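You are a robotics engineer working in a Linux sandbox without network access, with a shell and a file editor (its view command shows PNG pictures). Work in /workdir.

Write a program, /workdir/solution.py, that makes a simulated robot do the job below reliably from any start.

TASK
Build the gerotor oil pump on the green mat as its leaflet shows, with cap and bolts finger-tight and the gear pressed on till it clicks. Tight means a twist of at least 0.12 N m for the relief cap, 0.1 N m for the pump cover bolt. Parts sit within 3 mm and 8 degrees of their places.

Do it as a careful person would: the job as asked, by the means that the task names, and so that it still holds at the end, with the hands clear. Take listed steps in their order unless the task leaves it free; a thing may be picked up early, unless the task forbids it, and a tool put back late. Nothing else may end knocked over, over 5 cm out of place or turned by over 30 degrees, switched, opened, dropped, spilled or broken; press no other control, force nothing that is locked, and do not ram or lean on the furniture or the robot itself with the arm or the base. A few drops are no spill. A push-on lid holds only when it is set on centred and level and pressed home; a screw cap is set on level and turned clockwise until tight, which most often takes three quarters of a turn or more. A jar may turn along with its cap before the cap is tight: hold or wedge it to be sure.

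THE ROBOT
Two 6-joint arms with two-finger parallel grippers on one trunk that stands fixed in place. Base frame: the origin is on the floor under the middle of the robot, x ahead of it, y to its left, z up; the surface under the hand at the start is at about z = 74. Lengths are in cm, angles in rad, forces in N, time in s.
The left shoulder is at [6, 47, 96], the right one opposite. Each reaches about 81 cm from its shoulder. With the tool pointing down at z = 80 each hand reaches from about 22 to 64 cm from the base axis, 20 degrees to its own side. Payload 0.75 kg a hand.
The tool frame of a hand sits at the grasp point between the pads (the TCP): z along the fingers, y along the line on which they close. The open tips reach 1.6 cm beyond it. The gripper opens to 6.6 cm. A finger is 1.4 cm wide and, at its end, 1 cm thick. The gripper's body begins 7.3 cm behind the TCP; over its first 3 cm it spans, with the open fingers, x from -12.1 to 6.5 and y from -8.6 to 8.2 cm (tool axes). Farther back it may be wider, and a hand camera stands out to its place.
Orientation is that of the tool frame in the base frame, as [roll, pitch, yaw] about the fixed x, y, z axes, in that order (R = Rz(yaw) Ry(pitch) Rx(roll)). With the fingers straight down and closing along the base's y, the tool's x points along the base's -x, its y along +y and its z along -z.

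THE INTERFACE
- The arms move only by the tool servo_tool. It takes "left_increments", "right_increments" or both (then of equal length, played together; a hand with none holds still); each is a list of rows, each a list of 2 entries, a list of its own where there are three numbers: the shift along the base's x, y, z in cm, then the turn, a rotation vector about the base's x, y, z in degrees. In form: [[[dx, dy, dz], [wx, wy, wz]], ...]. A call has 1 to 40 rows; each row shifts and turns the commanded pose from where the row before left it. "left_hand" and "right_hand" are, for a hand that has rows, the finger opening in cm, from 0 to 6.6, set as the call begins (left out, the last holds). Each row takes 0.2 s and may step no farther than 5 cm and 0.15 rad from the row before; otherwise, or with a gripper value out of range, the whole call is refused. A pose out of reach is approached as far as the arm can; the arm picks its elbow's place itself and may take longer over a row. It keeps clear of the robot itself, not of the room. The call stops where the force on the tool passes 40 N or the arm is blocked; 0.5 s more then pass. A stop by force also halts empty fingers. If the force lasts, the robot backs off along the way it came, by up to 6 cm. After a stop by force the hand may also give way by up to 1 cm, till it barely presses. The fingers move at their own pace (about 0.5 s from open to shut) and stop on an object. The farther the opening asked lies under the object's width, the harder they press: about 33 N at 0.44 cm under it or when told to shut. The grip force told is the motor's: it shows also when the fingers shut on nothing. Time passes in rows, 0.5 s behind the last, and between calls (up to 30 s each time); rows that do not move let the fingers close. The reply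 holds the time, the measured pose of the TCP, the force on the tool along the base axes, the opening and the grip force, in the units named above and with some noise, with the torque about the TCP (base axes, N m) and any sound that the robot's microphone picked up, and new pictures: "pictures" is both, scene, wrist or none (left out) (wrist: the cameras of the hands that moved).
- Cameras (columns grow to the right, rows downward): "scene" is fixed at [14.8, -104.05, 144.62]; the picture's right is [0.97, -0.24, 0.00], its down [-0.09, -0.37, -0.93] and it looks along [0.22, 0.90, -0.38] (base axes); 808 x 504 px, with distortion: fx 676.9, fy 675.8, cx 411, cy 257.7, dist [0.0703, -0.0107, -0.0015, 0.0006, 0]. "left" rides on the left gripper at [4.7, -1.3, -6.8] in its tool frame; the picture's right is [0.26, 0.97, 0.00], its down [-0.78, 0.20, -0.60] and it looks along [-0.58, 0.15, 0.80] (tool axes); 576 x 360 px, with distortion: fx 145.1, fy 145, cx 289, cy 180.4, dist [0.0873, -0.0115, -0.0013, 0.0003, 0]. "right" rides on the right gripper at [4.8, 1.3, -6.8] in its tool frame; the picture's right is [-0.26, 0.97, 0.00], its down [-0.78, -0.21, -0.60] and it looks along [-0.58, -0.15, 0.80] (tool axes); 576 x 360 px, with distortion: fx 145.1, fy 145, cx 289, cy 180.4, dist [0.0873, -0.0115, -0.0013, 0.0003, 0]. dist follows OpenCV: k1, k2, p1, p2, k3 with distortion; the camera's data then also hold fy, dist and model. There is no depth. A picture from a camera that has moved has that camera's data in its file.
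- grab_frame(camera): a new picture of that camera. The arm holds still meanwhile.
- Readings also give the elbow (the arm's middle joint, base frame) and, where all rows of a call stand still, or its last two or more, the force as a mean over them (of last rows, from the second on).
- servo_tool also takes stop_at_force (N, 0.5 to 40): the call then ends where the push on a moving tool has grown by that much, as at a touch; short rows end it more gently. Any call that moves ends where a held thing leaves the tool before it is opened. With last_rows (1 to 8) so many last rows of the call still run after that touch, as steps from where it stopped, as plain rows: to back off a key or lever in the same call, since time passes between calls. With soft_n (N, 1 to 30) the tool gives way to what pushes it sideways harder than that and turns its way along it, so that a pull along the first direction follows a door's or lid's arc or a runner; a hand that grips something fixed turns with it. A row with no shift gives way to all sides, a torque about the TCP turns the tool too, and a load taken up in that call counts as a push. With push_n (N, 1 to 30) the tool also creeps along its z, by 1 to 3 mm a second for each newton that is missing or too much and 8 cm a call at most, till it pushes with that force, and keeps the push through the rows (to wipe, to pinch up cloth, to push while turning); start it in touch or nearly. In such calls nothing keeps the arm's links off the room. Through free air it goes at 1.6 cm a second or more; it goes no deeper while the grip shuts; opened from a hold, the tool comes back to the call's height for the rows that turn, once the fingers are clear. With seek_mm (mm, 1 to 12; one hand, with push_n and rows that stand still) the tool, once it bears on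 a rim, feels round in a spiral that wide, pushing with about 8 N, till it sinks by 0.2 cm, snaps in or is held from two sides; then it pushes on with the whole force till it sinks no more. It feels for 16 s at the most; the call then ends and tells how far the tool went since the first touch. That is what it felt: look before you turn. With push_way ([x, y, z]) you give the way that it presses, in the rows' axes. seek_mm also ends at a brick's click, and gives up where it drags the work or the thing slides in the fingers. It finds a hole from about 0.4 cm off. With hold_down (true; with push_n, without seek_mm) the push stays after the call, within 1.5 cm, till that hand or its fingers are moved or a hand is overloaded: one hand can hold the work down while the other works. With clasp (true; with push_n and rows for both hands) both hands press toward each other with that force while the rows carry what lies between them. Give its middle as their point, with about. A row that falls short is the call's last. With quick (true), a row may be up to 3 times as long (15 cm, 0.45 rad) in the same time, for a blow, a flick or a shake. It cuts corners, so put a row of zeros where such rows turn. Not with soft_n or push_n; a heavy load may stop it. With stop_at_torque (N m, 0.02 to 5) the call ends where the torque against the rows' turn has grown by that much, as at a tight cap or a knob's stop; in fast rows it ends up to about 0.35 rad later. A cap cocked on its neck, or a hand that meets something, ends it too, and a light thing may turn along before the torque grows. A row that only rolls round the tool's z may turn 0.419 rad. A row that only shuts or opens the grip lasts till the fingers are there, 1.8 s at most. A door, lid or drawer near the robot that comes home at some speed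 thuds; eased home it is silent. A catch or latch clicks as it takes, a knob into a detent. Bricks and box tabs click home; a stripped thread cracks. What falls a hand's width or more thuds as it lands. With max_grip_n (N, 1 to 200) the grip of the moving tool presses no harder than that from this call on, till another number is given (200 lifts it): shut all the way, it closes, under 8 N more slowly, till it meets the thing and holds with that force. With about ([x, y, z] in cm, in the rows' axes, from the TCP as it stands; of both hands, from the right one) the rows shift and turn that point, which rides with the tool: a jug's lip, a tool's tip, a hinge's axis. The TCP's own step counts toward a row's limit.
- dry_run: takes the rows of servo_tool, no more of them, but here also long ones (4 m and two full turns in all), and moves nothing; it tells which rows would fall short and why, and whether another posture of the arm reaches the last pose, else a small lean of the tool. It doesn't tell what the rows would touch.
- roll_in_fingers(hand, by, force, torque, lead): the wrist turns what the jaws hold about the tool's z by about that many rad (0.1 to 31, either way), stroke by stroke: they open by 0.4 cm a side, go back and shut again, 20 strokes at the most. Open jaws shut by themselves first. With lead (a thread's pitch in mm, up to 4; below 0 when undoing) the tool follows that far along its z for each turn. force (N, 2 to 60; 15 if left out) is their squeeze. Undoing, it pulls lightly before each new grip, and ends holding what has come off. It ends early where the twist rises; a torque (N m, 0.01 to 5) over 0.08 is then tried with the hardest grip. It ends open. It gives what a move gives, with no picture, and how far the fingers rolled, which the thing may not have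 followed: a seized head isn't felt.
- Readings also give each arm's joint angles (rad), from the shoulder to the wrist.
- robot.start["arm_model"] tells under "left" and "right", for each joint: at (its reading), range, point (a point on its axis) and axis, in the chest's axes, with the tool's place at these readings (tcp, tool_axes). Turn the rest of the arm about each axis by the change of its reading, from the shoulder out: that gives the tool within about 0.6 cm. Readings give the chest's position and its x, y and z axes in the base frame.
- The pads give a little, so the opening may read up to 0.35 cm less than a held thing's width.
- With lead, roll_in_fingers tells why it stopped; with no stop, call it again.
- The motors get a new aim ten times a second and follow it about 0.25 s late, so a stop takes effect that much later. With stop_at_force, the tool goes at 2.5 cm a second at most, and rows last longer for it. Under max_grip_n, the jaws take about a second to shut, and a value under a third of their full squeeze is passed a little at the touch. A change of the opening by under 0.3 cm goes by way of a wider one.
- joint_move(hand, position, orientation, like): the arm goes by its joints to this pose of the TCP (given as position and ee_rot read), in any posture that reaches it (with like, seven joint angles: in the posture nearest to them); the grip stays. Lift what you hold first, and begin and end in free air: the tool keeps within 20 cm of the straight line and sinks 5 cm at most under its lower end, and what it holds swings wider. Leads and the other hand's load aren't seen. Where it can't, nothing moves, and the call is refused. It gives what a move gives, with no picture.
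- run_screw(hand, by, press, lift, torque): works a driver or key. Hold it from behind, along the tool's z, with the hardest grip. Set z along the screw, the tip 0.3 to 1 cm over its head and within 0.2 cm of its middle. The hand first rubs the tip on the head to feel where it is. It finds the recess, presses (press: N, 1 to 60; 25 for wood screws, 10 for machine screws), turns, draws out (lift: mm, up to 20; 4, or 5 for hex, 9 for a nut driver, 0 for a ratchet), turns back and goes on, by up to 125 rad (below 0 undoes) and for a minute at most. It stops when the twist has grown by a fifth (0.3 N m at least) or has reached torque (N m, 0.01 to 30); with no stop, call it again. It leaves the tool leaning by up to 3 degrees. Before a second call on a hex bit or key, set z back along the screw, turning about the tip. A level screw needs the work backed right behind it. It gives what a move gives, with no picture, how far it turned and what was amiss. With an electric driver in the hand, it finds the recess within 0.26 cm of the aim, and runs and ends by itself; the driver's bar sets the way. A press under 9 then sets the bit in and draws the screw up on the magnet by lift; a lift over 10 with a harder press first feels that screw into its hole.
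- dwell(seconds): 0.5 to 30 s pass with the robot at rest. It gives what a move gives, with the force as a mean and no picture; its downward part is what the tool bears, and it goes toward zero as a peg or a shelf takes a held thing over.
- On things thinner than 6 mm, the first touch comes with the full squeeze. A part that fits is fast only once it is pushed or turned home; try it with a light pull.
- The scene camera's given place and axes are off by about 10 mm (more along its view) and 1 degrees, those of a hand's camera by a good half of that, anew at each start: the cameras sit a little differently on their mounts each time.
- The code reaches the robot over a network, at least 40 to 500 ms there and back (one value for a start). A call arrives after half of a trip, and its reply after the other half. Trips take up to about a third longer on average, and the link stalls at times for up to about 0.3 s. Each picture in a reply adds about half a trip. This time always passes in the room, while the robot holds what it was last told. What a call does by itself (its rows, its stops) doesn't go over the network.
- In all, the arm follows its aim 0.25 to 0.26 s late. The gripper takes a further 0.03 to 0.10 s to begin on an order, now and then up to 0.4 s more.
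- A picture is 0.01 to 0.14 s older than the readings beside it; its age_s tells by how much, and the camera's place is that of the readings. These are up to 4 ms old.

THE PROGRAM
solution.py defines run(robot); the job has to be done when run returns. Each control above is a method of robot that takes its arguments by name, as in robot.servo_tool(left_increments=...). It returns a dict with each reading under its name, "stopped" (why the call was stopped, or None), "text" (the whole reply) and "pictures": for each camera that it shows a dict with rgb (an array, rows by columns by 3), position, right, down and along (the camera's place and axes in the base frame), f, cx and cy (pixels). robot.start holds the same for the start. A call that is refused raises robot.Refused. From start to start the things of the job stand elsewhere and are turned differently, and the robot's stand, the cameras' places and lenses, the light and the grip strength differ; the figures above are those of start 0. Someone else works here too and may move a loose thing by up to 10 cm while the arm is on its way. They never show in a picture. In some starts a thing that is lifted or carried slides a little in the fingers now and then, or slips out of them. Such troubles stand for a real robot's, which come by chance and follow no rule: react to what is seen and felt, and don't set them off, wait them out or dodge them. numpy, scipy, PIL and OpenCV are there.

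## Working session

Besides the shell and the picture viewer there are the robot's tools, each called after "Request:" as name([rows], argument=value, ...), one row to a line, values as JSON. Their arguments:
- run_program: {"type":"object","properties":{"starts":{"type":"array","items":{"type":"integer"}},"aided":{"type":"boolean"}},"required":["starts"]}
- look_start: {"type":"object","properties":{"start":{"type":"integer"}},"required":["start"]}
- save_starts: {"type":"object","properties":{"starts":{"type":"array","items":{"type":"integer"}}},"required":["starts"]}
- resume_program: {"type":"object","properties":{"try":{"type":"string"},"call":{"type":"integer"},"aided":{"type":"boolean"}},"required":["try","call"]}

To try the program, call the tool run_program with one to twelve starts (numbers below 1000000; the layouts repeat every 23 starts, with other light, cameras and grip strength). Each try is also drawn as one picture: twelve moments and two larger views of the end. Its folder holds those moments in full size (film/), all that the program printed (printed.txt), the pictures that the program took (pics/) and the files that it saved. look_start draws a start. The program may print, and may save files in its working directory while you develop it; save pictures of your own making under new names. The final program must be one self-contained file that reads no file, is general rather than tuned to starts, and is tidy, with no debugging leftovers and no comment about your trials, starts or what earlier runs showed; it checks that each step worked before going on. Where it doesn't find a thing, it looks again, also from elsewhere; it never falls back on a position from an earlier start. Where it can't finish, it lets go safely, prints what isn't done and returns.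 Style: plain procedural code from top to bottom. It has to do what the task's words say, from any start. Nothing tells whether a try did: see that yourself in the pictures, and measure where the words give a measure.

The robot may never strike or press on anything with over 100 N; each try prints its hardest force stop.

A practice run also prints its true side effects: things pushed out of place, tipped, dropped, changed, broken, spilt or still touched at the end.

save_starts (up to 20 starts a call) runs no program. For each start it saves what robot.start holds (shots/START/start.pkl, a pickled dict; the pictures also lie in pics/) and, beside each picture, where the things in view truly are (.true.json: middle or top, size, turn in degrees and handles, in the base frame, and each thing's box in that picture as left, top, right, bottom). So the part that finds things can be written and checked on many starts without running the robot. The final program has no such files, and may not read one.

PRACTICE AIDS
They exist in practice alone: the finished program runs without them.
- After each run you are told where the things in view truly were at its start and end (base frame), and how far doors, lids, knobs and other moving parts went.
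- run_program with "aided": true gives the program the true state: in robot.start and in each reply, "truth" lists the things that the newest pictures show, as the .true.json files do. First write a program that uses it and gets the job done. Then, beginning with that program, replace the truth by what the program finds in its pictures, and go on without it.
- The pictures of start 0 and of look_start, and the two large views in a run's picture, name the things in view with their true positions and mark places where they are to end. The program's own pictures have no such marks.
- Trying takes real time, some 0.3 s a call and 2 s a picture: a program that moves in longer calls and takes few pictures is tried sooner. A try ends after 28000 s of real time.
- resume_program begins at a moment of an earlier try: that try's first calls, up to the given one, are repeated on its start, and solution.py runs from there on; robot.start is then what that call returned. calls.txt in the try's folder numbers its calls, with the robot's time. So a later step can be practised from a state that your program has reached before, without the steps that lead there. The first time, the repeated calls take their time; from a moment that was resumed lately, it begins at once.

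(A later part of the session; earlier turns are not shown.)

```bash
cd /workdir; cat src/s8_find.py
```

```text
# ---------------------------------------------------------------- finding things

TOP_CELL = 0.2
GREEN, GREY, BRASS, RED = range(4)
PAINTS = {"cap": BRASS, "plunger": BRASS, "bolt": BRASS, "spring": RED}
# The turn in degrees after which a kind looks the same, and how it may lie when it has fallen over: lean and roll.
PERIODS = {"outer rotor": 72, "inner rotor": 90, "cover": 180, "cap": 60, "bolt": 60, "gear": 15, "plunger": 1, "spring": 1}
FALLEN = {"plunger": [(90, 0)], "spring": [(90, 0)], "cap": [(90, 30)], "bolt": [(73, 0), (102, 30)],
          "inner rotor": [(90, 45), (103, 45)]}
SURVEY = [((36, 15, 20), 0.0), ((49, 18, 19), 0.0), ((56, 21, 19), 0.33)]


def picture_by(hand):
    return hand_view(hand, pause(hand, pictures="wrist")["pictures"][hand])


def measure_all(view):
    """The things that a picture shows where they are believed to be."""
    names = sorted(filter(known, THINGS), key=lambda name: -prominence(view, name))
    found = [name for name in names if measure(view, name)]
    return found + [name for name in names if name not in found and set(children_of(name)) & set(found) and measure(view, name)]


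def look(hand):
    return measure_all(picture_by(hand))


def paint_of(name):
    return PAINTS.get(kind_of(name), GREY)


def ramp(value, low, high):
    return np.clip((value - low) / (high - low), 0, 1)


def hues(colours):
    """The logarithms of red over green and of blue over green."""
    return np.log((np.maximum(colours[..., ::2], 0) + 4.0) / (np.maximum(colours[..., 1:2], 0) + 4.0))


def colour_cast(pictures):
    """The hues that grey has in a camera."""
    colours = np.vstack([picture["rgb"][:150:3, ::3].reshape(-1, 3) for picture in pictures])
    found, cast = hues(colours[(colours.min(1) > 60) & (colours.max(1) < 245)]), np.zeros(2)
    for _ in range(5):
        cast = np.median(found[np.linalg.norm(found - cast, axis=1) < 0.2], axis=0)
    return cast


def painted(view):
    """For each pixel, how much it looks like the green mat, grey metal, brass and the red spring."""
    if "paint" not in view:
        red, blue = (hues(view["tone"]) - world[view["hand"]]["cast"]).transpose(2, 0, 1)
        ruddy = ramp(red + 0.35 * np.minimum(blue, 0), 0.15, 0.35)
        brass = ramp(blue, -0.2, -0.45) * ramp(red, -0.12, -0.02) * (1 - ruddy)
        grey = ramp(red, -0.21, -0.11) * (1 - np.maximum(brass, ruddy))
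        view["paint"] = np.float32(np.dstack([ramp(red, -0.12, -0.2) * ramp(blue, 0.06, 0.0), grey, brass, ruddy]))
    return view["paint"]


def disc(size):
    return cv2.getStructuringElement(cv2.MORPH_ELLIPSE, (size, size))


def from_above(view, centre, half):
    """The picture's paints laid out on a level square just over the mat, with the cells that are in clear sight,
    those that show the green mat, and those within its outline."""
    camera = where(view["hand"]) @ inverse(view["back"])
    steps = np.arange(-half, half, TOP_CELL)
    x, y = np.meshgrid(centre[0] + steps, centre[1] + steps)
    grid = np.dstack([x, y, np.full_like(x, MAT + 1)])
    points = carry(inverse(camera), grid)
    pixels = project(view, points)
    seen = in_sight(view, points, pixels) & (np.linalg.norm(points, axis=2) < 14 + 1.1 * (camera[2, 3] - MAT))
    seen = cv2.erode(seen.astype(np.float32), disc(5))
    paint = sample(painted(view), pixels, cv2.INTER_LINEAR)
    _, patches, sizes, _ = cv2.connectedComponentsWithStats(cv2.erode(np.uint8(paint[..., GREEN] * seen > 0.5), disc(3)))
    green, within = (patches > 0) & (sizes[patches, cv2.CC_STAT_AREA] > 12 / TOP_CELL ** 2), np.zeros_like(seen)
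    if green.any():
        cv2.fillConvexPoly(within, cv2.convexHull(cv2.findNonZero(np.uint8(green))), 1)
    return {"grid": grid, "eye": camera[:3, 3], "paint": paint, "seen": seen, "green": green, "within": within}


def cells_of(top, name, pose):
    """The cells of a view from above that a thing covers."""
    rays = carry(pose, shape_of(name)["bulk"]) - top["eye"]
    spots = top["eye"] + rays * np.minimum((MAT + 1 - top["eye"][2]) / np.minimum(rays[:, 2:], -1e-3), 3)
    return np.rint((spots - top["grid"][0, 0])[:, :2] / TOP_CELL).astype(int)


def likeness(top, signed, name, pose, reach=7):
    """How well a thing's silhouette, shifted by some cells, covers its paint and no more; and the pose so shifted.
    The signed cells are 1 on its paint, -1 on any other, and 0 where that can't be told."""
    cells = cells_of(top, name, pose)
    low = cells.min(0) - 6
    mask = np.zeros((cells.max(0) + 7 - low)[::-1], np.float32)
    mask[cells[:, 1] - low[1], cells[:, 0] - low[0]] = 1
    mask = cv2.morphologyEx(mask, cv2.MORPH_CLOSE, disc(3))
    band = cv2.dilate(mask, disc(9)) - cv2.dilate(mask, disc(3))
    window = cv2.warpAffine(signed, np.c_[np.eye(2), reach - low], (mask.shape[1] + 2 * reach, mask.shape[0] + 2 * reach))
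    pattern = (mask / mask.sum() - band / band.sum()) / 2
    agree, told = (cv2.matchTemplate(*pair, cv2.TM_CCORR) for pair in ((window, pattern), (np.abs(window), np.abs(pattern))))
    _, score, _, shift = cv2.minMaxLoc(agree / (0.25 + 0.75 * told))
    return score, frame((*(np.array(shift) - reach) * TOP_CELL, 0)) @ pose


def rests_of(name, fallen):
    """Poses in which a thing may rest on the mat with its middle, or the rack with its spring, over the origin."""
    kind, rests = kind_of(name), []
    ways = [(0, 0)] * can_stand(name) + FALLEN.get(kind, []) * fallen
    for lean, roll in np.radians(ways):
        axes = turn((0, lean, 0)) @ turn(UP * roll)
        middle = RACK_HOLES["spring"][:3, 3] if name == "rack" else axes @ shape_of(name)["bulk"].mean(0)
        rest = frame((-middle[0], -middle[1], MAT - (shape_of(name)["edges"][:, :3] @ axes[2]).min()), axes)
        period, step = (360, 15) if lean else (PERIODS.get(kind, 360), 3 if name == "rack" else 9)
        rests += [upright(0, 0, 0, yaw) @ rest for yaw in np.radians(np.arange(0, period, step))]
    return rests


def guesses_for(view, name, near, radius, fallen):
    """(likeness, pose) for the patches of a thing's paint that look the most like it, the best first."""
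    top = from_above(view, near, radius + 8)
    free = np.ones_like(top["seen"])
    for other in THINGS:
        if known(other) and other not in [name] + children_of(name) and paint_of(other) == paint_of(name):
            cells = np.clip(cells_of(top, other, where(other)), 0, len(free) - 1)
            free[cells[:, 1], cells[:, 0]] = 0
    margin = 1 if paint_of(name) == GREY else 61 if fallen else 21
    shown = top["seen"] * cv2.erode(free, disc(5)) * cv2.dilate(top["within"], np.ones((margin, margin), np.uint8))
    signed = (2 * top["paint"][..., paint_of(name)] - 1) * shown
    beacon = "spring" if name == "rack" else name
    size = np.ptp(shape_of(beacon)["bulk"][:, :2], axis=0).min() / TOP_CELL
    paint = top["paint"][..., paint_of(beacon)] * shown
    peaks = cv2.GaussianBlur(paint, (0, 0), 0.35 * size) - 0.7 * cv2.GaussianBlur(paint, (0, 0), 0.8 * size)
    likely = (np.linalg.norm(top["grid"][..., :2] - near[:2], axis=2) < radius) & (peaks > 0.06)
    rows, columns = np.nonzero(likely & (peaks == cv2.dilate(peaks, disc(9))))
    guesses, rests = [], rests_of(name, fallen)
    for index in np.argsort(-peaks[rows, columns])[:6]:
        place = frame((*top["grid"][rows[index], columns[index], :2], 0))
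        guesses += sorted((likeness(top, signed, name, place @ rest) for rest in rests), key=lambda guess: -guess[0])[:5]
    return sorted((guess for guess in guesses if guess[0] > 0.45), key=lambda guess: -guess[0])[:10]


def suppose(name, pose):
    """Takes a thing that has just been spotted to be at about this pose."""
    stand(name, pose, (5, 0.2), 0.002 if can_stand(name) else 0.1)
    if name == "rack":
        for part, hole in RACK_HOLES.items():
            set_node(part, "rack", hole, [0.08, 0.08, 0.03, 0.003, 0.003, 0.05])


def paint_share(view, name, pose):
    """How much of a thing's upper part, at a pose in the camera, has the thing's paint."""
    bulk = shape_of(name)["bulk"]
    points = carry(pose, bulk[bulk[:, 2] > bulk[:, 2].max() - 0.3] * (0.7, 0.7, 1))
    pixels = project(view, points)
    return float(np.mean(sample(painted(view), pixels, cv2.INTER_LINEAR)[:, paint_of(name)] * in_sight(view, points, pixels)))


def spot(view, name, near, radius, fallen=False):
    """Looks for a loose thing afresh, by its paint and its edges. Gives the best find's merit and pose."""
    before = {"pose": dict(world["pose"]), "parent": dict(world["parent"]), "spread": world["spread"].copy()}
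    best = (0.0, None)
    for like, pose in guesses_for(view, name, near, radius, fallen):
        suppose(name, pose)
        fit = match(view, name, 3)
        if name == "rack":
            shares = [paint_share(view, part, fit["pose"] @ RACK_HOLES[part]) for part in ("spring", "bolt 1", "bolt 2")]
            like = min(shares[0], np.mean(shares[1:]))
        merit = (0.4 * like + 0.6 * fit["score"]) * (fit["strain"] < 20 and like > 0.33)
        if merit > best[0]:
            best = merit, pose
    world.update(before)
    return best


def detect(view, name, near, radius, fallen=False):
    """Tells whether a loose thing is spotted in the picture; if so, it is believed to be there."""
    merit, pose = spot(view, name, near, radius, fallen)
    if merit > 0.62:
        suppose(name, pose)
        measure(view, name, 3)
        measure(view, name, 3)
    return bool(merit > 0.62)


def measure_turned(view, name):
    """Like measure, for a part that may have turned about its axis by any amount."""
    period = np.radians(PERIODS[kind_of(name)])
    count, scores = int(period * shape_of(name)["bounds"][1, 0] / 0.5) + 1, []
    doubt(name, [0, 0, 0, 0, 0, 0.1])
    for _ in range(count):
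        scores.append(match(view, name)["score"])
        displace(name, upright(0, 0, 0, period / count))
    displace(name, upright(0, 0, 0, wrap(np.argmax(scores) * period / count, period) - period))
    return measure(view, name)


def dense_span(values):
    counts, steps = np.histogram(values, np.arange(values.min(), values.max() + 1, 0.5))
    return steps[np.flatnonzero(counts > 0.1 * counts.max())[[0, -1]]] + (0, 0.5)


def outline_mat(greens):
    """Takes the green mat's outline from the points seen on it, and fences off the leaflet behind it and the next mat."""
    pose, rack = upright(0, 0, MAT, yaw_of(where("rack"))), where("rack")[:3, 3]
    low, high = np.transpose([dense_span(values) for values in carry(inverse(pose), greens).T[:2]])
    pose, half = pose @ frame((*(low + high) / 2, 0)), (high - low) / 2
    back = -np.sign(carry(inverse(pose), rack)[1])
    profile = [(0.7, z) for z in range(9)] + [(1.3 + 0.725 * z, 8 + z) for z in range(27)]
    leaflet = [(x, back * (half[1] + y), z) for x in np.arange(-40, 40, 1.5) for y, z in profile]
    profile = [(5, z) for z in range(8)] + [(x, 8.2) for x in np.arange(5, 25, 1.5)]
    other_kit = [(half[0] + x, y, z) for y in np.arange(-half[1], half[1], 1.5) for x, z in profile]
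    world["mat"], world["walls"] = (pose, half), carry(pose, leaflet + other_kit)


def survey_poses(hand, aside=0.0):
    sign = side_of(hand)
    return [tool_pose((x, sign * y, MAT + z), sign * (aside - 0.15), tilt) for (x, y, z), tilt in SURVEY]


def green_points(view):
    top = from_above(view, where(view["hand"])[:3, 3], 34)
    return top["eye"] + (top["grid"][top["green"]][::7] - top["eye"]) * (1 + 1 / (top["eye"][2] - MAT - 1))


def review(views):
    """Goes through the pictures again, starting from the best guess so far, as the filter errs after large corrections."""
    joints = {hand: world[hand]["joints"] for hand in HANDS}
    for hand in HANDS:
        doubt_arm(hand)
    for name in children_of(None):
        suppose(name, upright(*where(name)[:2, 3], MAT, yaw_of(where(name))))
    for view in views:
        world[view["hand"]]["joints"] = view["joints"]
        set_node(view["hand"] + " play", view["hand"] + " joints", np.eye(4), PLAY)
        view["things"] = [name for name in view["things"] if measure(view, name, 5)]
        view["green"] = green_points(view) if view["things"] else np.zeros((0, 3))
    for hand in HANDS:
        world[hand]["joints"] = joints[hand]
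        set_node(hand + " play", hand + " joints", np.eye(4), PLAY)


def take_stock(view):
    """The things that a picture shows, known ones and new ones."""
    things = measure_all(view)
    if things or not any(known(name) and prominence(view, name) > 2 for name in THINGS):
        for name in THINGS:
            if not known(name) and name not in RACK_HOLES and (paint_of(name) == GREY or known("rack")):
                things += [name] * detect(view, name, where(view["hand"])[:3, 3], 30)
    return things


def survey():
    """Both hands calibrate their cameras and look over the mat until the whole kit is known."""
    views = []
    for hand in HANDS:
        aim_here(hand)
    for aside in (0.0, -0.6, 0.5):
        for hand in HANDS[::1 if world["working"] == "left" else -1]:
            call_on(hand)
            poses, pictures = survey_poses(hand, aside), [world["robot"].start["pictures"][hand]]
            if not aside:
                for pose in poses[::-1]:
                    move(hand, pose, opening=WIDE)
                    pictures.append(pause(hand, pictures="wrist")["pictures"][hand])
                world[hand]["mount"] = find_mount(pictures, world[hand]["mount"], world[hand]["opening"])[0]
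                world[hand]["cast"] = colour_cast(pictures)
            for pose in poses:
                move(hand, pose)
                views.append(picture_by(hand))
                views[-1]["things"] = take_stock(views[-1])
                review(views)
        if all(map(known, THINGS)) and all(sum(view["hand"] == hand for view in views if view["things"]) > 1 for hand in HANDS):
            return outline_mat(np.vstack([view["green"] for view in views]))
    raise RuntimeError("not found: " + (", ".join(name for name in THINGS if not known(name)) or "the kit, by one hand"))


def view_over(hand, point, distance, turned=0.0):
    """(cost, pose) for a hand to have a point in clear sight from this far, turned about so from its bearing."""
    facings = from_shoulder(hand, point)[1] + turned + np.array([0, -0.4, 0.4, -0.8, 0.8])
    sight = frame(TIP - (4.75 - 0.26 * distance, 0, 0.97 * distance - 6.75))
    tools = np.array([tool_pose(point, facing, tilt) @ sight for facing in facings for tilt in TILTS])
    costs = np.repeat([0, 0.2, 0.2, 0.4, 0.4], len(TILTS))
    cost, index = best_of(hand, tools, costs, gripper_boxes(WIDE) + (-0.7, 0.7), obstacles())
    return cost, None if index is None else tools[index]


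def view_of(point, distance, turned=0.0):
    """A picture of a point, by the main hand unless that is free and the other gets there much better; or None."""
    main = world["main"]
    hands = [main] if children_of(main) else HANDS
    views = [(*view_over(hand, point, distance, turned), hand) for hand in hands]
    _, pose, hand = min(views, key=lambda view: view[0] + 2.5 * (view[2] != world["working"]))
    if pose is None:
        return None
    call_on(hand)
    travel(hand, pose, None if children_of(hand) else WIDE)
    return picture_by(hand)


def top_of(name):
    return np.r_[where(name)[:2, 3], points_on([name] + children_of(name))[:, 2].max()]


def inspect(name):
    """Takes a close look at a loose part. If it isn't there, looks round about and then over the whole mat."""
    mat, half = world["mat"]
    sweep = [carry(mat, (x * half[0], y * half[1], 0)) for x, y in ((0.5, 0.5), (0.5, -0.5), (-0.5, -0.5), (-0.5, 0.5))]
    last = np.r_[where(name)[:2, 3], MAT]
    for point, turned in [(None, 0), (last, 0.0), (last, 0.9), (last, -0.9)] + [(point, 0.0) for point in sweep]:
        if point is not None:
            view = view_of(point, 25, turned)
            if view is None or not look_for(view, name, point, 25):
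                continue
        for distance in (12, 17):
            view = view_of(top_of(name), distance)
            if view is not None and look_for(view, name, where(name)[:3, 3], 12):
                return
    raise RuntimeError(f"the {name} was not found")


def look_for(view, name, near, radius):
    for other in THINGS:
        if other not in [name] + children_of(name):
            measure(view, other)
    return detect(view, name, near, radius, True)
```

```bash
cd /workdir; cat src/s9_job.py src/s9z_run.py
```

```text
# ---------------------------------------------------------------- handling a part

# The height on the body at which a part begins to enter, how far it is led in, and how far will do.
ENTRIES = {"outer rotor": (BODY_TOP, 0.55, 0.3), "inner rotor": (BODY_TOP, 1.4, 1.05), "plunger": (NECK_TOP, 0.6, 0.3),
           "spring": (NECK_TOP, 1.1, 0.5), "cap": (NECK_TOP + 0.5, 0.85, 0.3), "cover": (POCKET_FLOOR + SHAFT_TOP, 4.15, 3.75),
           "bolt": (BODY_TOP + PLATE + 1.5, 0.8, 0.4), "gear": (POCKET_FLOOR + SHAFT_TOP, 1.9, 1.2)}


def expect(hand, name, shift):
    """Measures a thing that may have moved a little since it was last seen."""
    doubt(name, [shift, shift, 0, 0, 0, shift / 6], LEVEL)
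    if name not in look(hand):
        raise RuntimeError(f"the {name} is not where it was")


def withdraw(hand, heights=(0.8, 4), pace=0.8):
    start = where(hand)
    for height in heights:
        move(hand, raised(hand, start, height), pace=pace)


def pick(hand, name, grip):
    def goal(height):
        return raised(hand, where(name) @ grip, height)
    tall = top_of(name)[2] - carry(goal(0), TIP)[2]
    call_on(hand)
    travel(hand, goal(tall + 2.5), opening_for(name))
    expect(hand, name, 0.15)
    move(hand, goal(min(tall, 1.3) + 0.6), pace=1)
    expect(hand, name, 0.03)
    settle(hand, goal(min(tall, 1.3) + 0.6), tolerance=0.1)
    if lower(hand, goal(0)) > 0.35:
        raise RuntimeError(f"the fingers met something on their way to the {name}")
    press(hand, 0)
    look(hand)
    pause(hand, 3, 0)
    width = HOLDS[kind_of(name)][1]
    if not 0.85 * width - 0.35 < world[hand]["opening"] < width + 0.45:
        raise RuntimeError(f"the fingers did not get the {name}")
    drag = min(drags_for(hand, name, where(hand)), free_run(hand, name))
    attach(name, hand)
    pose = world["pose"][name]
    displace(name, inverse(pose) @ frame((0, -carry(pose @ grip, TIP)[1], 0)) @ pose)
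    doubt(name, [0.04, 0.04, 0.02, 0.005, 0.005, 0.05], where(hand))
    look(hand)
    if drag > 0.3:
        move(hand, frame(drag * inward(hand, name)) @ where(hand), pace=0.7, free=False)
    world[hand]["sag"] = world[hand]["sag"] + 14 * MASSES.get(name, 0) * rates_at(hand, pose[:3, 3])[2] / STIFFNESS
    withdraw(hand, (0.6, 1.8, 3.2) if name in RACK_HOLES else (1.2, 3.5))


def check_hold(hand, name):
    """Measures the held part anew, as it may have slid or drooped in the fingers."""
    view = picture_by(hand)
    droop, spin = 0.03 if name in ("body", "cover") else 0.008, 0.04 if name in ("inner rotor", "cover") else 0.01
    for slide in (0.12, 0.5):
        doubt(name, [0.02, 0.02, slide, droop, droop, spin], LEVEL)
        if measure(view, name):
            break
        doubt(name, [0.2, 0.02, 0.2, 0.01, 0.1, 0.01], where(hand))
    return view


def let_go(hand, name, parent, pose):
    """Opens the fingers and draws back. The part is taken to come to rest at a pose on the parent."""
    press(hand, 0)
    if parent is None:
        stand(name, pose, (0.3, 0.1), 0.002 + 0.05 * lying(pose))
    else:
        set_node(name, parent, pose, [0.04, 0.04, 0.15, 0.01, 0.01, 0.06])
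    pause(hand, 3, world[hand]["opening"] + 1.3)
    withdraw(hand)


def put(hand, name, place):
    def goal(height):
        return raised(hand, place @ inverse(world["pose"][name]), height)
    travel(hand, goal(2))
    measure_all(check_hold(hand, name))
    if lower(hand, goal(-0.3)) > 0.9:
        raise RuntimeError(f"the {name} met something as it was set down")
    let_go(hand, name, None, frame((*where(name)[:2, 3], place[2, 3]), place))
    look(hand)


def set_down(hand, name):
    """Puts a held part on the best free place that the hand can reach with the grip that it has."""
    places, costs = free_places(name)
    index = best_place(hand, name, inverse(world["pose"][name]), places, costs)[1]
    if index is None:
        raise RuntimeError(f"there is no room to set the {name} down")
    put(hand, name, places[index])


def shift(name, plan):
    _, hand, grip, place = plan
    pick(hand, name, grip)
    put(hand, name, place)


def clear_away(names, keep_clear):
    """Moves the first of these parts that can be moved, to a place clear of the given points."""
    for name in names:
        inspect(name)
        plan = best_shift(name, keep_clear)
        if plan[1]:
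            return shift(name, plan)
    raise RuntimeError("there is no way to make room")


def make_room(name):
    """Moves a neighbour away from a part that can't be brought any nearer."""
    lane = lane_of(world["main"], name, 10)
    clear_away(loose_near(lane, 8, name), np.vstack([lane[::4] + 2 * heading(angle) for angle in range(6)]))


def place_body():
    """Sees to it that the body stands on the mat where the main hand can work on it from straight above."""
    bother = 1.5
    for _ in range(10):
        inspect("body")
        _, site, in_the_way = best_site(world["main"], bother)
        stays = length(gap(site, where("body"))) < 0.01
        lane = points_on(["body"]) if stays else lane_of(world["main"], "body")
        in_the_way += loose_near(lane, 1.3, "body")
        plan = None if in_the_way or stays else best_shift("body")
        if plan and plan[1]:
            site = plan[3]
        in_the_way = in_the_way or hemmed_in(site)
        if in_the_way:
            clear_away(in_the_way, np.vstack([pump_at(site), lane]))
        elif stays:
            return
        elif plan[1]:
            shift("body", plan)
            bother += 1
        else:
            make_room("body")
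    raise RuntimeError("the body could not be brought within reach")


def fetch(name):
    """Gets a part into the main hand, by way of a nearer place on the mat where that makes it easier to fit."""
    hand = world["main"]
    for _ in range(6):
        if world["parent"][name] is None:
            inspect(name)
        grips = grips_of(name, where(name))
        cost, index = best_grip(hand, name, grips, fitting_costs(name, grips))
        plan = best_shift(name) if cost > 2.5 else (np.inf, None, None, None)
        if index is not None and cost < plan[0] + 0.5:
            return pick(hand, name, grips[index])
        if plan[1] and (length(gap(plan[3], where(name))) > 1.5 or lying(where(name))):
            shift(name, plan)
        else:
            make_room(name)
    raise RuntimeError(f"the {name} could not be brought within reach")


def choose_seat(hand, name):
    """The way to turn the held part on the body that suits the arm and leaves the body in the camera's sight."""
    seats, (entry, depth, _) = seats_of(name), ENTRIES[kind_of(name)]
    tools = where("body") @ frame(UP * (entry - depth + 0.3 - SEATS[name][2])) @ seats @ inverse(world["pose"][name])
    outward = where("body")[:3, :3] @ (*SEATS[name][:2], 0) / 5
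    boxes = np.delete(gripper_boxes(opening_for(name)), [0, 4], axis=0)
    index = best_of(hand, tools, 0.3 + 0.3 * tools[:, :3, 0] @ outward, boxes, obstacles())[1]
    if index is None:
        raise RuntimeError(f"the {name} is held in a way in which it can't be fitted")
    return seats[index]


def insert(name):
    """Leads the held part into its seat, and tries again, a little to the side, where it bears on a rim."""
    hand, (entry, depth, enough) = world["main"], ENTRIES[kind_of(name)]
    chosen, offset, height = choose_seat(hand, name), np.zeros(3), entry

    def seat():
        return min(seats_of(name), key=lambda pose: length(gap(pose, chosen)))

    def goal(level):
        place = seat()
        if kind_of(name) == "bolt":
            holes = carry(world["pose"]["cover"], [(-EAR, 0, PLATE), (EAR, 0, PLATE)])
            place[:2, 3] += 0.7 * (holes[np.argmax(holes @ place[:3, 3])] - place[:3, 3])[:2]
        return where("body") @ frame(offset + UP * (level - place[2, 3])) @ place @ inverse(world["pose"][name])

    def foot():
        return carry(world["pose"][name], UP * shape_of(name)["bounds"][0, 2])
    travel(hand, raised(hand, goal(entry), 2))
    view = check_hold(hand, name)
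    doubt("body", [0.25, 0.25, 0, 0, 0, 0.04])
    if "body" not in measure_all(view):
        travel(hand, raised(hand, goal(entry) @ frame((-4, 0, 0)), 2))
        expect(hand, "body", 0.05)
        travel(hand, raised(hand, goal(entry), 2))
    move(hand, goal(entry + 0.5), pace=0.8)
    for attempt in range(5):
        for _ in range(3):
            settle(hand, goal(height + 0.4), foot())
            expect(hand, "body", 0.02)
            if length(miss_of(hand, goal(height), foot())[:2]) < 0.07:
                break
        height = entry - depth + lower(hand, goal(entry - depth), foot())
        if entry - height > enough:
            return seat()
        move(hand, goal(height + 0.6), pace=0.5)
        check_hold(hand, name)
        doubt("body", [0.1, 0.1, 0, 0, 0, 0.02])
        if name == "inner rotor":
            doubt("outer rotor", [0, 0, 0, 0, 0, 0.05])
        offset = 0.08 * np.sqrt(attempt) * heading(2.4 * attempt)
    raise RuntimeError(f"the {name} did not go in")
# ---------------------------------------------------------------- the steps of the leaflet

PITCH, FLAT = 0.14, np.pi / 3
# How far above its seat a part stands before it is screwed or pressed home.
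PROUD = {"cap": 0.7, "bolt": 0.8, "gear": 0.3}


def height_of(name):
    """How far a part stands above its seat or its hole in the rack."""
    return world["pose"][name][2, 3] - (SEATS[name][2] if world["parent"][name] == "body" else RACK_HOLES[name][2, 3])


def shows_home(view, name):
    """Whether a picture shows a part where it is believed to stand on the body or in the rack.
    Only its inner edges count, as the body's own outline looks like that of the cover or a rotor."""
    if not measure(view, world["parent"][name]):
        return False
    share = paint_share(view, name, view["back"] @ relate(view["hand"], name)[0])
    if name == "plunger":
        return share > 0.06
    if not measure_turned(view, name) or share < 0.3 or lean_of(world["pose"][name]) > 0.15:
        return False
    pose, edges = view["back"] @ relate(view["hand"], name)[0], edges_of(view, name)
    score = fit_pose(view, pose, edges[np.hypot(edges[:, 0], edges[:, 1]) < 2.4], 1e4 * np.eye(6), pose, (1.5,))["score"]
    return score > 0.42 and -0.3 < height_of(name) < 0.3 + 1.5 * PROUD.get(kind_of(name), 0)


def check_home(name, slack=0.05):
    """Looks for a part in its seat or hole, give or take some slack, from where the hand is and then from elsewhere."""
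    parent, pose = world["parent"][name], world["pose"][name]
    for turned in (None, 0.0, 1.2, -1.2):
        set_node(name, parent, pose, [slack, slack, 0.15 + slack, slack / 4, slack / 4, 0.06])
        if parent == "body":
            doubt("body", [0.15, 0.15, 0, 0, 0, 0.03])
        view = picture_by(world["working"]) if turned is None else view_of(top_of(name), 11, turned)
        if view is not None and shows_home(view, name):
            return True
    return False


def regain(name):
    """After a mishap, finds the body again, and then the part: in its seat, in the rack or somewhere on the mat."""
    doubt("body", [0.3, 0.3, 0, 0, 0, 0.06])
    view = view_of(top_of("body"), 15)
    if view is None or "body" not in measure_all(view):
        inspect("body") if children_of("body") else place_body()
    if world["parent"][name] in HANDS:
        return
    last, proud = where(name), frame(UP * PROUD.get(kind_of(name), 0))
    homes = {"body": proud @ seats_of(name)[0], "rack": RACK_HOLES.get(name), world["parent"][name]: world["pose"][name]}
    for parent in ("body", "rack"):
        if homes.get(parent) is not None and length(gap(where(parent) @ homes[parent], last)[:2]) < 6:
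            set_node(name, parent, homes[parent], np.zeros(6))
            if check_home(name, 0.2):
                return
    stand(name, upright(*last[:2, 3], MAT, yaw_of(last)), (1.0, 0.2))


def over_head(hand, name):
    """The tool straight over a part on the body, with the wrist's axis on the seat's, the fingers on two flats,
    and the camera above the body as far as the wrist allows."""
    outward = where("body")[:3, :3] @ (*SEATS[name][:2], 0)
    tips = carry(where("body"), SEATS[name] + UP * (height_of(name) + HOLDS[kind_of(name)][0]))
    bearing = from_shoulder(hand, tips)[1]
    facing = bearing + np.clip(wrap(np.arctan2(outward[1], outward[0]) - bearing), -1.8, 1.8) * outward.any()
    return tool_pose(tips, facing + wrap(yaw_of(where(name)) - facing, FLAT)) @ frame((0.25, 0, 0))


def reach_down(hand, name):
    call_on(hand)
    travel(hand, raised(hand, over_head(hand, name), 3.5), opening_for(name))
    expect(hand, "body", 0.15)
    move(hand, raised(hand, over_head(hand, name), 1.8), pace=1)
    expect(hand, "body", 0.03)
    settle(hand, raised(hand, over_head(hand, name), 1.8), tolerance=0.1)
    if lower(hand, over_head(hand, name)) > 0.3:
        raise RuntimeError(f"the fingers met something on their way to the {name}")


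def take_hold(hand, name):
    """Shuts the fingers on a part that stands on the body. Tells whether they have it where they should."""
    width = HOLDS[kind_of(name)][1]
    drive(hand, [pressing_aim(hand, 0)] * 3, 0)
    return width - 0.35 < world[hand]["opening"] < 1.12 * width


def release(hand, name):
    press(hand, 0)
    pause(hand, 3, opening_for(name))


def roll(hand, angle, pace=0.35, sink=0.0, **options):
    """Turns the wrist, counterclockwise from above, while the hand sinks by so much."""
    aim = world[hand]["aim"]
    change = ROLL * angle + np.linalg.solve(rates_at(hand), np.r_[-sink * UP, 0, 0, 0])
    return drive(hand, np.linspace(aim, aim + change, 2 + int(abs(angle) / pace))[1:], **options)


def twist_of(hand, reply):
    """The torque with which the hand turns clockwise."""
    return -float(np.dot(reply[hand + "_ft_torque"], world[hand]["read"][:3, 2]))


def tighten(hand):
    """Turns on in small steps. Tells whether the twist that the screw takes has come to well over finger-tight."""
    press(hand, 19)
    twists = []
    for _ in range(12):
        twists.append(twist_of(hand, roll(hand, -0.02, 0.015)))
        if len(twists) > 2 and np.mean(twists[-3:]) > 0.21:
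            return True
    return np.mean(twists[-5:]) > 0.17


def stroke(hand, name):
    """Turns a cap or bolt that is in the fingers by two thirds of a turn, or till it is tight, and tells if it is.
    The hand presses down on it so that the body doesn't turn along."""
    press(hand, 17)
    start = world[hand]["joints"][5]
    reply = roll(hand, -4 * FLAT, 0.105, 2 / 3 * PITCH, stop_at_torque=0.08)
    tight = (reply["stopped"] or twist_of(hand, reply) > 0.12) and tighten(hand)
    height = height_of(name) + (world[hand]["joints"][5] - start) * PITCH / (2 * np.pi)
    pose = frame(SEATS[name] + UP * max(height, 0)) @ upright(0, 0, 0, facing_of(where(hand)) - yaw_of(where("body")))
    set_node(name, "body", pose, [0.03, 0.03, 0.08, 0.003, 0.003, 0.1])
    return tight


def screw_in(name):
    hand, arm = world["main"], world[world["main"]]
    reach_down(hand, name)
    for _ in range(18):
        roll(hand, FLAT * np.floor((2.8 - arm["aim"][5]) / FLAT))
        gripped = take_hold(hand, name)
        tight = gripped and stroke(hand, name)
        release(hand, name)
        if tight:
            withdraw(hand)
            if check_home(name) and height_of(name) < 0.35:
                return
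            raise RuntimeError(f"the {name} is stuck above its seat")
        roll(hand, joints_for(hand, over_head(hand, name))[5] - arm["aim"][5])
        doubt("body", [0.15, 0.15, 0, 0, 0, 0.05])
        if not gripped:
            displace(name, upright(0, 0, 0.15, FLAT / 3))
        if gripped and "body" in look(hand):
            settle(hand, over_head(hand, name), tolerance=0.12, level=0.12, tries=3)
        else:
            reach_down(hand, name)
    raise RuntimeError(f"the {name} did not come tight")


def true_up(name):
    """Turns the cover on the shaft till its holes stand over those of the body."""
    hand = world["main"]
    for _ in range(4):
        if abs(wrap(yaw_of(world["pose"][name]), np.pi)) < 0.035:
            return
        reach_down(hand, name)
        miss = wrap(yaw_of(world["pose"][name]), np.pi)
        if take_hold(hand, name):
            turn_joints(hand, -miss * ROLL, free=False)
            displace(name, upright(0, 0, 0, -miss))
        release(hand, name)
        withdraw(hand)
        if not check_home(name):
            break
    raise RuntimeError(f"the {name} is not in line with the body")


def press_on(name):
    """Presses the gear down its shaft till it clicks."""
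    hand = world["main"]
    reach_down(hand, name)
    if take_hold(hand, name):
        for force in (8, 13, 18, 18):
            press(hand, force)
    release(hand, name)
    withdraw(hand)
    if "snap" not in world["heard"] or not check_home(name):
        raise RuntimeError(f"the {name} did not click")


def fit(name):
    """Does one step of the leaflet, from whatever state an earlier attempt at it has left."""
    if world["parent"][name] != "body":
        if world["parent"][name] != world["main"]:
            fetch(name)
        world["heard"] = ""
        seat = insert(name)
        let_go(world["main"], name, "body", frame(UP * PROUD.get(kind_of(name), 0)) @ seat)
        if not check_home(name):
            raise RuntimeError(f"the {name} is not seen in its seat")
    finish = {"cap": screw_in, "cover": true_up, "bolt": screw_in, "gear": press_on}.get(kind_of(name))
    if finish:
        finish(name)


def back_off(for_good=False):
    """After a mishap the hand lets go of anything that it isn't carrying and rises.
    It sets down what it carries, unless that is a part which can't stand and will be tried again."""
    hand = world["working"]
    if hand is None:
        return
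    press(hand, 0)
    pause(hand, 3, None if children_of(hand) else max(2.5, world[hand]["opening"] + 0.8))
    withdraw(hand, (2, 7), 1.5)
    for name in children_of(hand):
        if for_good or can_stand(name) or hand != world["main"] or lying(where(name)):
            set_down(hand, name)


def persist(step, *arguments):
    """Tries a step till it works, a few times at most."""
    for attempt in range(9):
        try:
            if attempt:
                back_off()
                if step is fit:
                    regain(*arguments)
            step(*arguments)
            return True
        except (RuntimeError, world["robot"].Refused) as trouble:
            print("Trouble:", trouble)
    return False


def run(robot):
    start_world(robot)
    steps = [("finding the kit", survey), ("choosing an arm", choose_arm), ("placing the body", place_body)]
    steps += [(f"fitting the {name}", fit, name) for name in SEATS]
    while steps and persist(*steps[0][1:]):
        steps.pop(0)
    if steps:
        persist(back_off, True)
    if world["working"] is not None:
        persist(park, world["working"])
    print("Not done: " + ", ".join(step[0] for step in steps) + "." if steps else "The pump is built.")
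```

```bash
cd /workdir; cat dev/tracer.py; cat dev/drv.py | head -80; cat dev/o.sh
```

```text
"""wraps the main steps of sol with logging"""
from drv import *
import drv, functools
def short(a):
    if isinstance(a,str): return a
    if isinstance(a,np.ndarray) and a.shape==(4,4): return f'{a[:3,3].round(1)}t{np.degrees(min(tilt_of(a),lean_of(a))):.0f}'
    if isinstance(a,float): return f'{a:.2f}'
    return ''
def wrapf(name,after=None,before=True):
    f=getattr(sol,name)
    def g(*a,**k):
        flush()
        if before: print(f"# {name}",*[short(x) for x in a],f"@{D['calls']}")
        r=f(*a,**k); flush()
        if after: after(r,*a)
        return r
    setattr(sol,name,g)
def st(h,t=''):
    r=D['last']; print('  ',t,'tip',carry(where(h),TIP),'Fz',r[h+'_force'][2],'p %.1f'%pressure(h),'tw %.3f lag %.0f'%(twist_of(h,r),-1000*slack_of(h)[5]),'w',r[h+'_gripper_width'])
def inhand(n): P=world['pose'][n]; print('   in hand',n,P[:3,3],'axis',P[:3,2],'w',world[world['parent'][n]]['opening']); tr(n)
def install():
    wrapf('survey',lambda r:[tr(n) for n in ('body','cover','inner rotor')]); wrapf('choose_arm',lambda r:print('   main',world['main']))
    wrapf('fit'); wrapf('inspect',lambda r,n:tr(n)); wrapf('pick',lambda r,h,n,g:inhand(n)); wrapf('put',lambda r,h,n,p:tr(n)); wrapf('insert',lambda r,n:tr(n,'body'))
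    wrapf('check_hold',lambda r,h,n:inhand(n),False); wrapf('lower',lambda r,h,g,*a:print('   lowered %.2f'%r,'miss',miss_of(h,g,*a[:1])[:2],'p %.1f'%pressure(h)),False)
    wrapf('check_home',lambda r,n,*a:(print('   seated',r,world['pose'][n][:3,3],'lean %.0f yaw %.0f'%(np.degrees(lean_of(world['pose'][n])),np.degrees(yaw_of(world['pose'][n])))),tr(n,'body')))
    wrapf('screw_in',lambda r,n:tr(n,'body')); wrapf('press_on',lambda r,n:tr(n,'body')); wrapf('back_off'); wrapf('set_down'); wrapf('regain',lambda r,n:(print('   regained',n,world['parent'][n],where(n)[:3,3]),tr(n,'body'))); wrapf('true_up',lambda r,n:tr(n,'body'))
    wrapf('take_hold',lambda r,h,n:(st(h,'hold %s z %.2f'%(r,world['pose'][n][2,3])),tr(n,'body')),False); wrapf('tighten',lambda r,h:print('   tight',r))
    wrapf('roll',lambda r,h,a,p=1,*x:st(h,'stroke' if p>.05 else 'creep %.0f'%(1000*world[h]['joints'][5])) if p<.2 else None,False)
    wrapf('spot',lambda r,v,n,*a:print('   spot',n,'%.2f'%r[0],short(r[1])) if r[0]>.4 or 'mat' in world else None,False)
    _p=print
    def trouble(*a):
        flush(); _p(*a,f"@{D['calls']}")
        if 'slipped' in str(a[-1]): _p('    lost at',carry(where(world['working']),TIP),'body',where('body')[:2,3],'t',D['last']['time'])
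        if a[0]=='Trouble:': _p('    at',' < '.join(f.name for f in traceback.extract_tb(sys.exc_info()[2])[::-1] if f.name not in('g','persist')))
    sol.print=trouble
def go(robot):
    begin(robot); install()
    try: sol.run(Spy(robot))
    except Exception: traceback.print_exc(file=sys.stdout)
    finally: end()
"""dev driver: wraps sol with logging"""
import sys,pickle,time,copy,traceback,importlib
import numpy as np, cv2
import sol
from sol import *
np.set_printoptions(suppress=True,precision=2,linewidth=220)
D={'n':0,'pics':[],'truth':{},'calls':0,'t0':time.time(),'quiet':False}
NAMES={'pump body':'body','outer rotor':'outer rotor','inner rotor with shaft':'inner rotor','pump cover':'cover','brass relief plunger':'plunger','red relief spring':'spring','relief cap':'cap','drive gear':'gear'}
MID={'body':(0,.97,2.05),'outer rotor':(0,0,.7),'inner rotor':(0,0,2.2),'cover':(0,0,1),'plunger':(0,0,.8),'spring':(0,0,1.2),'cap':(0,0,.95),'gear':(0,0,.9),'bolt 1':(0,0,-.2),'bolt 2':(0,0,-.2)}
def note_truth(r):
    for t in r.get('truth') or []:
        n=NAMES.get(t['name'])
        if t['name']=='pump cover bolt':
            c=[b for b in('bolt 1','bolt 2') if known(b)]
            if len(c)==2: n=min(c,key=lambda b:length(where(b)[:3,3]-t['centre']))
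        if n: D['truth'][n]=dict(t,call=D['calls'])
def true_pose(n,t=None):
    t=t or D['truth'][n]
    return upright(*t['centre'],np.radians(t['yaw']+(30 if n.startswith(('cap','bolt')) else 0)))@frame(-np.array(MID[n]))
def tr(*names):
    for n in names:
        if n in D['truth'] and known(n):
            t=D['truth'][n]; W=where(n)
            print('   truth',n,t['centre'],'yaw',t['yaw'],'tilt',t['tilt'],'foot',t['foot_top_z'],'| est-true',carry(W,MID[n])-t['centre'],'yaw',round(np.degrees(wrap(yaw_of(W)-yaw_of(true_pose(n)))),1),'lean',round(np.degrees(lean_of(W)),1),'(stale)' if t['call']<D['calls'] else '')
class Spy:
    def __init__(s,r): s.r=r; s.start=r.start; s.Refused=r.Refused
    def __getattr__(s,control):
        def f(**k):
            flush(); r=getattr(s.r,control)(**k); D['calls']+=1; D['last']=r; note_truth(r)
            D.setdefault('moves',[]).append((D['calls'],r.get('time'),{x:v for x,v in k.items() if 'incre' not in x},{h:(np.copy(world[h]['aim']),world[h]['joints'].copy(),world[h]['sag'].copy(),world[h]['band'].copy(),r.get(h+'_force'),r.get(h+'_gripper_width'),r.get(h+'_gripper_force')) for h in HANDS}))
            if r.get('stopped'): print('   STOP',D['calls'],r['stopped'][:110])
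            t=[l for l in r['text'].split('\n') if not l.startswith(('left_','right_','chest','time','stopped','stops so far','left joints allow','right joints allow')) and 'picture' not in l and 'truth' not in l[:8] and l.strip()]
            if t: print('   TEXT',D['calls'],' | '.join(t)[:160])
            return r
        return f
_match=sol.match
def match(view,name,farthest=45):
    f=_match(view,name,farthest); view.setdefault('log',[]).append(f"{name}:{f['score']:.2f}/{f['count']:.0f}/{f.get('strain',0):.0f}"); return f
sol.match=match
_hv=sol.hand_view
def hand_view(hand,picture):
    flush(); reply=D.get('last',{})
    v=_hv(hand,picture); D['view']=v; v['n']=D['n']; D['n']+=1; v['call']=D['calls']
    D['snap']=D.get('snap',[]); D['snap'].append({'hand':hand,'picture':picture,'world':snap(),'call':D['calls'],'truth':reply.get('truth')})
    return v
sol.hand_view=hand_view
def snap(): return {k:(x if k=='walls' else copy.deepcopy(x)) for k,x in world.items() if k!='robot'}
def flush():
    v=D.pop('view',None)
    if v is None: return
    print(f"  pic {v['n']} call {v['call']} {v['hand']}",' '.join(x for x in v.get('log',[])[-14:] if not x.endswith(':0.00/0/0') and (not D.get('only') or x.split(':')[0] in D['only'])))
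    D['snap'][-1]['after']=snap()
_tr=sol.take_readings
def take_readings(r):
    flush(); _tr(r)
sol.take_readings=take_readings
def dump_snaps():
    S=D.get('snap',[])
    for s in S:
        p=dict(s['picture']); p['rgb']=cv2.imencode('.png',np.asarray(p['rgb']))[1]; s['picture']=p
    for i in range(0,len(S),40): pickle.dump(S[i:i+40],open(f'snap{i//40:02d}.pkl','wb'))
def load_snaps(run):
    import glob,os
    d=glob.glob(f'/workdir/runs/*{run}')[-1]
    if os.path.exists(d+'/snap.pkl'): return pickle.load(open(d+'/snap.pkl','rb'))
    S=[s for f in sorted(glob.glob(d+'/snap*.pkl')) for s in pickle.load(open(f,'rb'))]
    for s in S: s['picture']['rgb']=cv2.imdecode(s['picture']['rgb'],1)
    return S
def begin(robot):
    sys.stdout=open('out.txt','w',buffering=1); D['t0']=time.time()
def end():
    flush(); dump_snaps(); pickle.dump(D.get('moves',[]),open('moves.pkl','wb')); print('calls',D['calls'],'pics',D['n'],'real',round(time.time()-D['t0']),'cpu',round(time.process_time()),'sim',D.get('last',{}).get('time'))
def truth_init(robot):
    T=robot.start['truth']; s=[1,1,.02,.002,.002,.1]
    for t in T:
        if t['name'] in NAMES: n=NAMES[t['name']]; set_node(n,None,true_pose(n,t),s)
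def seed(start):
    st=pickle.load(open(f'/workdir/shots/{start%23}/start.pkl','rb'))
    import json,glob
    seen={}
#!/bin/bash
# usage: o.sh RUN_START from-pattern keep-regex
awk "/$2/{f=1} f" /workdir/runs/${1%%_*}_start${1##*_}/out.txt | grep -v "TEXT.*stops so far" | grep -E "$3" | sed 's/ | est-true/ |/; s/foot //; s/truth //; s/  */ /g; s/\[ /[/g; s/ \]/]/g' | cut -c1-${W:-170}
```

```bash
cd /workdir; cat dev/mock.py; cat dev/mock.sh; cat dev/lay.py; ls runs | tail -30; du -sh runs; df -h /workdir | tail -1
```

```text
"""kinematic mock of the planner: no robot, no vision"""
from lay import *
LOG=[]
def _move(hand,goal,opening=None,**k):
    j=sol.joints_for(hand,goal)
    if j is None: raise RuntimeError(f'{hand} unreachable {goal[:3,3]}')
    a=world[hand]
    if opening is not None: a['opening']=opening
    pts=obstacles(M['skip']); r=min(room_round(forward(a['chain'],q)[0],gripper_boxes(a['opening']),pts) for q in np.linspace(a['joints'],j,12))
    if r<.05: LOG.append(f'!room {r:.2f} {M["now"]} at {goal[:3,3].round()}')
    a['joints']=a['aim']=j
M={'skip':[],'now':''}
def _lower(hand,goal,point=TIP,force=4):
    world[hand]['joints']=sol.joints_for(hand,goal); return 0.
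def _pause(hand,rows=1,opening=None,**k):
    if opening is not None: world[hand]['opening']=opening if opening else HOLDS[kind_of(M['now'])][1]-.1
    return {}
def _inspect(n):
    M['skip']=[]; M['now']=n
    v=view_of(top_of(n),12) or view_of(top_of(n),17)
    if not v: LOG.append('!no view '+n)
_pick=sol.pick
def pick(h,n,g):
    M['now']=n; M['skip']=[n,world['parent'][n]]; LOG.append(f"{n[:3]}{n[-1] if 'bolt' in n else ''}:{h[0]}{np.degrees(tilt_of(where(n)@g)):.0f}"+(f"[{drags_for(h,n,where(n)@g):.1f}/{free_run(h,n):.1f}]" if drags_for(h,n,where(n)@g)>0 else '')); _pick(h,n,g)
_put=sol.put
def put(h,n,p): LOG[-1]+='>'; _put(h,n,p)
sol.pick=pick; sol.put=put
sol.move=_move; sol.lower=_lower; sol.pause=_pause; sol.inspect=_inspect
sol.settle=lambda h,g,*a,**k:None
sol.press=lambda *a,**k:None
sol.picture_by=lambda h:{'hand':h}
sol.measure=lambda *a:True
sol.prominence=lambda *a:1
def build(k,prep=None):
    LOG.clear(); load(k)
    if prep: prep()
    t=time.time(); choose_arm(); LOG.append(world['main']); ims=[top(k,3.0,(230,255))]
    try:
        call_on(world['main']); sol.place_body(); ims.append(top(k,3.0,(230,255)))
        for n in SEATS:
            sol.fetch(n); M['skip']=['body']+children_of('body'); seat=sol.insert(n); LOG[-1]+='/%.1f'%postures(world['main'],where(world['main']))[1][3]; sol.let_go(world['main'],n,'body',seat)
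    except RuntimeError as e: LOG.append('!! '+str(e))
    print(k,' '.join(LOG),'%.0fs'%(time.time()-t)); return ims[-1]
if __name__=='__main__':
    ks=[int(a) for a in sys.argv[1:]] or range(23)
    ims=[build(k) for k in ks]; ims+=[ims[0]*0]*(-len(ims)%6)
    cv2.imwrite('../v/m%d.png'%ks[0],np.vstack([np.hstack(ims[i:i+6]) for i in range(0,len(ims),6)])[...,::-1])
#!/bin/bash
cd /workdir/dev; export OMP_NUM_THREADS=1 OPENBLAS_NUM_THREADS=1
(python3 mock.py 0 1 2 3 4 5 6 7 8 9 10 11 > /tmp/m1.txt 2>&1 &  python3 mock.py 12 13 14 15 16 17 18 19 20 21 22 > /tmp/m2.txt 2>&1; wait); cat /tmp/m1.txt /tmp/m2.txt | sed 's#/-\?0\.[01]##g'
python3 -c "
import cv2,numpy as np
cv2.imwrite('../v/a.png',np.vstack([cv2.imread('../v/m0.png'),cv2.imread('../v/m12.png')]))"
from drv import *
import drv, json, glob, sol
def things(k):
    seen={}
    for f in sorted(glob.glob(f'/workdir/shots/{k}/pics/*.true.json')):
        d=json.load(open(f)); d=d if isinstance(d,list) else d.get('things',d)
        for t in d: seen[(t['name'],tuple(t['centre']))]=t
    return list(seen.values())
class R0:
    def __init__(s,k): s.start=pickle.load(open(f'/workdir/shots/{k}/start.pkl','rb'))
def load(k):
    start_world(R0(k)); seed(k)
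    for h in HANDS: world[h]['aim']=world[h]['joints']
def top(k,sc=3.6,size=(300,300)):
    im=np.full((*size,3),255,np.uint8); px=lambda p:(int((42-p[1])*sc),int((92-p[0])*sc))
    for h,y in (('l',47),('r',-47)):
        for r in (53,72): cv2.circle(im,px((6,y)),int(r*sc),(200,200,255) if r==53 else (230,230,230),1)
    if known('rack'):
        Q=carry(where('rack'),[(-6,-7.5,0),(36,-7.5,0),(36,34.5,0),(-6,34.5,0)]); cv2.polylines(im,[np.array([px(p) for p in Q])],True,(0,160,0))
    for n in THINGS:
        if known(n):
            for p in carry(where(n),shape_of(n)['edges'][:,:3]): cv2.circle(im,px(p),0,{'cap':(255,0,0),'plunger':(200,150,0),'spring':(255,0,0),'gear':(0,0,255),'cover':(0,150,150),'outer rotor':(150,0,150)}.get(n,(0,0,0)),-1)
    for t in things(k):
        if t['name'] not in NAMES and 'bolt' not in t['name'][-4:]: cv2.circle(im,px(t['centre']),3,(160,160,160),-1)
    cv2.putText(im,str(k),(3,14),0,.5,(0,0,0)); return im
if __name__=='__main__':
    ims=[]
    for k in range(23):
        try: load(k)
        except Exception as e: print(k,e)
        ims.append(top(k,3.0,(230,255))); print(k,[n for n in THINGS if not known(n)],end='; ')
    ims.append(ims[0]*0); cv2.imwrite('../v/a.png',np.vstack([np.hstack(ims[i:i+6]) for i in range(0,24,6)])[...,::-1])
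018_start9
019_start12
019_start13
019_start6
019_start7
020_start12
020_start13
020_start26
020_start42
020_start52
020_start6
020_start7
020_start98
021_start6
022_start107
022_start122
022_start141
022_start157
022_start171
022_start184
022_start212
022_start228
022_start252
022_start269
022_start288
022_start52
023_start141
023_start157
023_start171
023_start269
1.3G	runs
/dev/vda        252G  2.8G   79G   4% /
```

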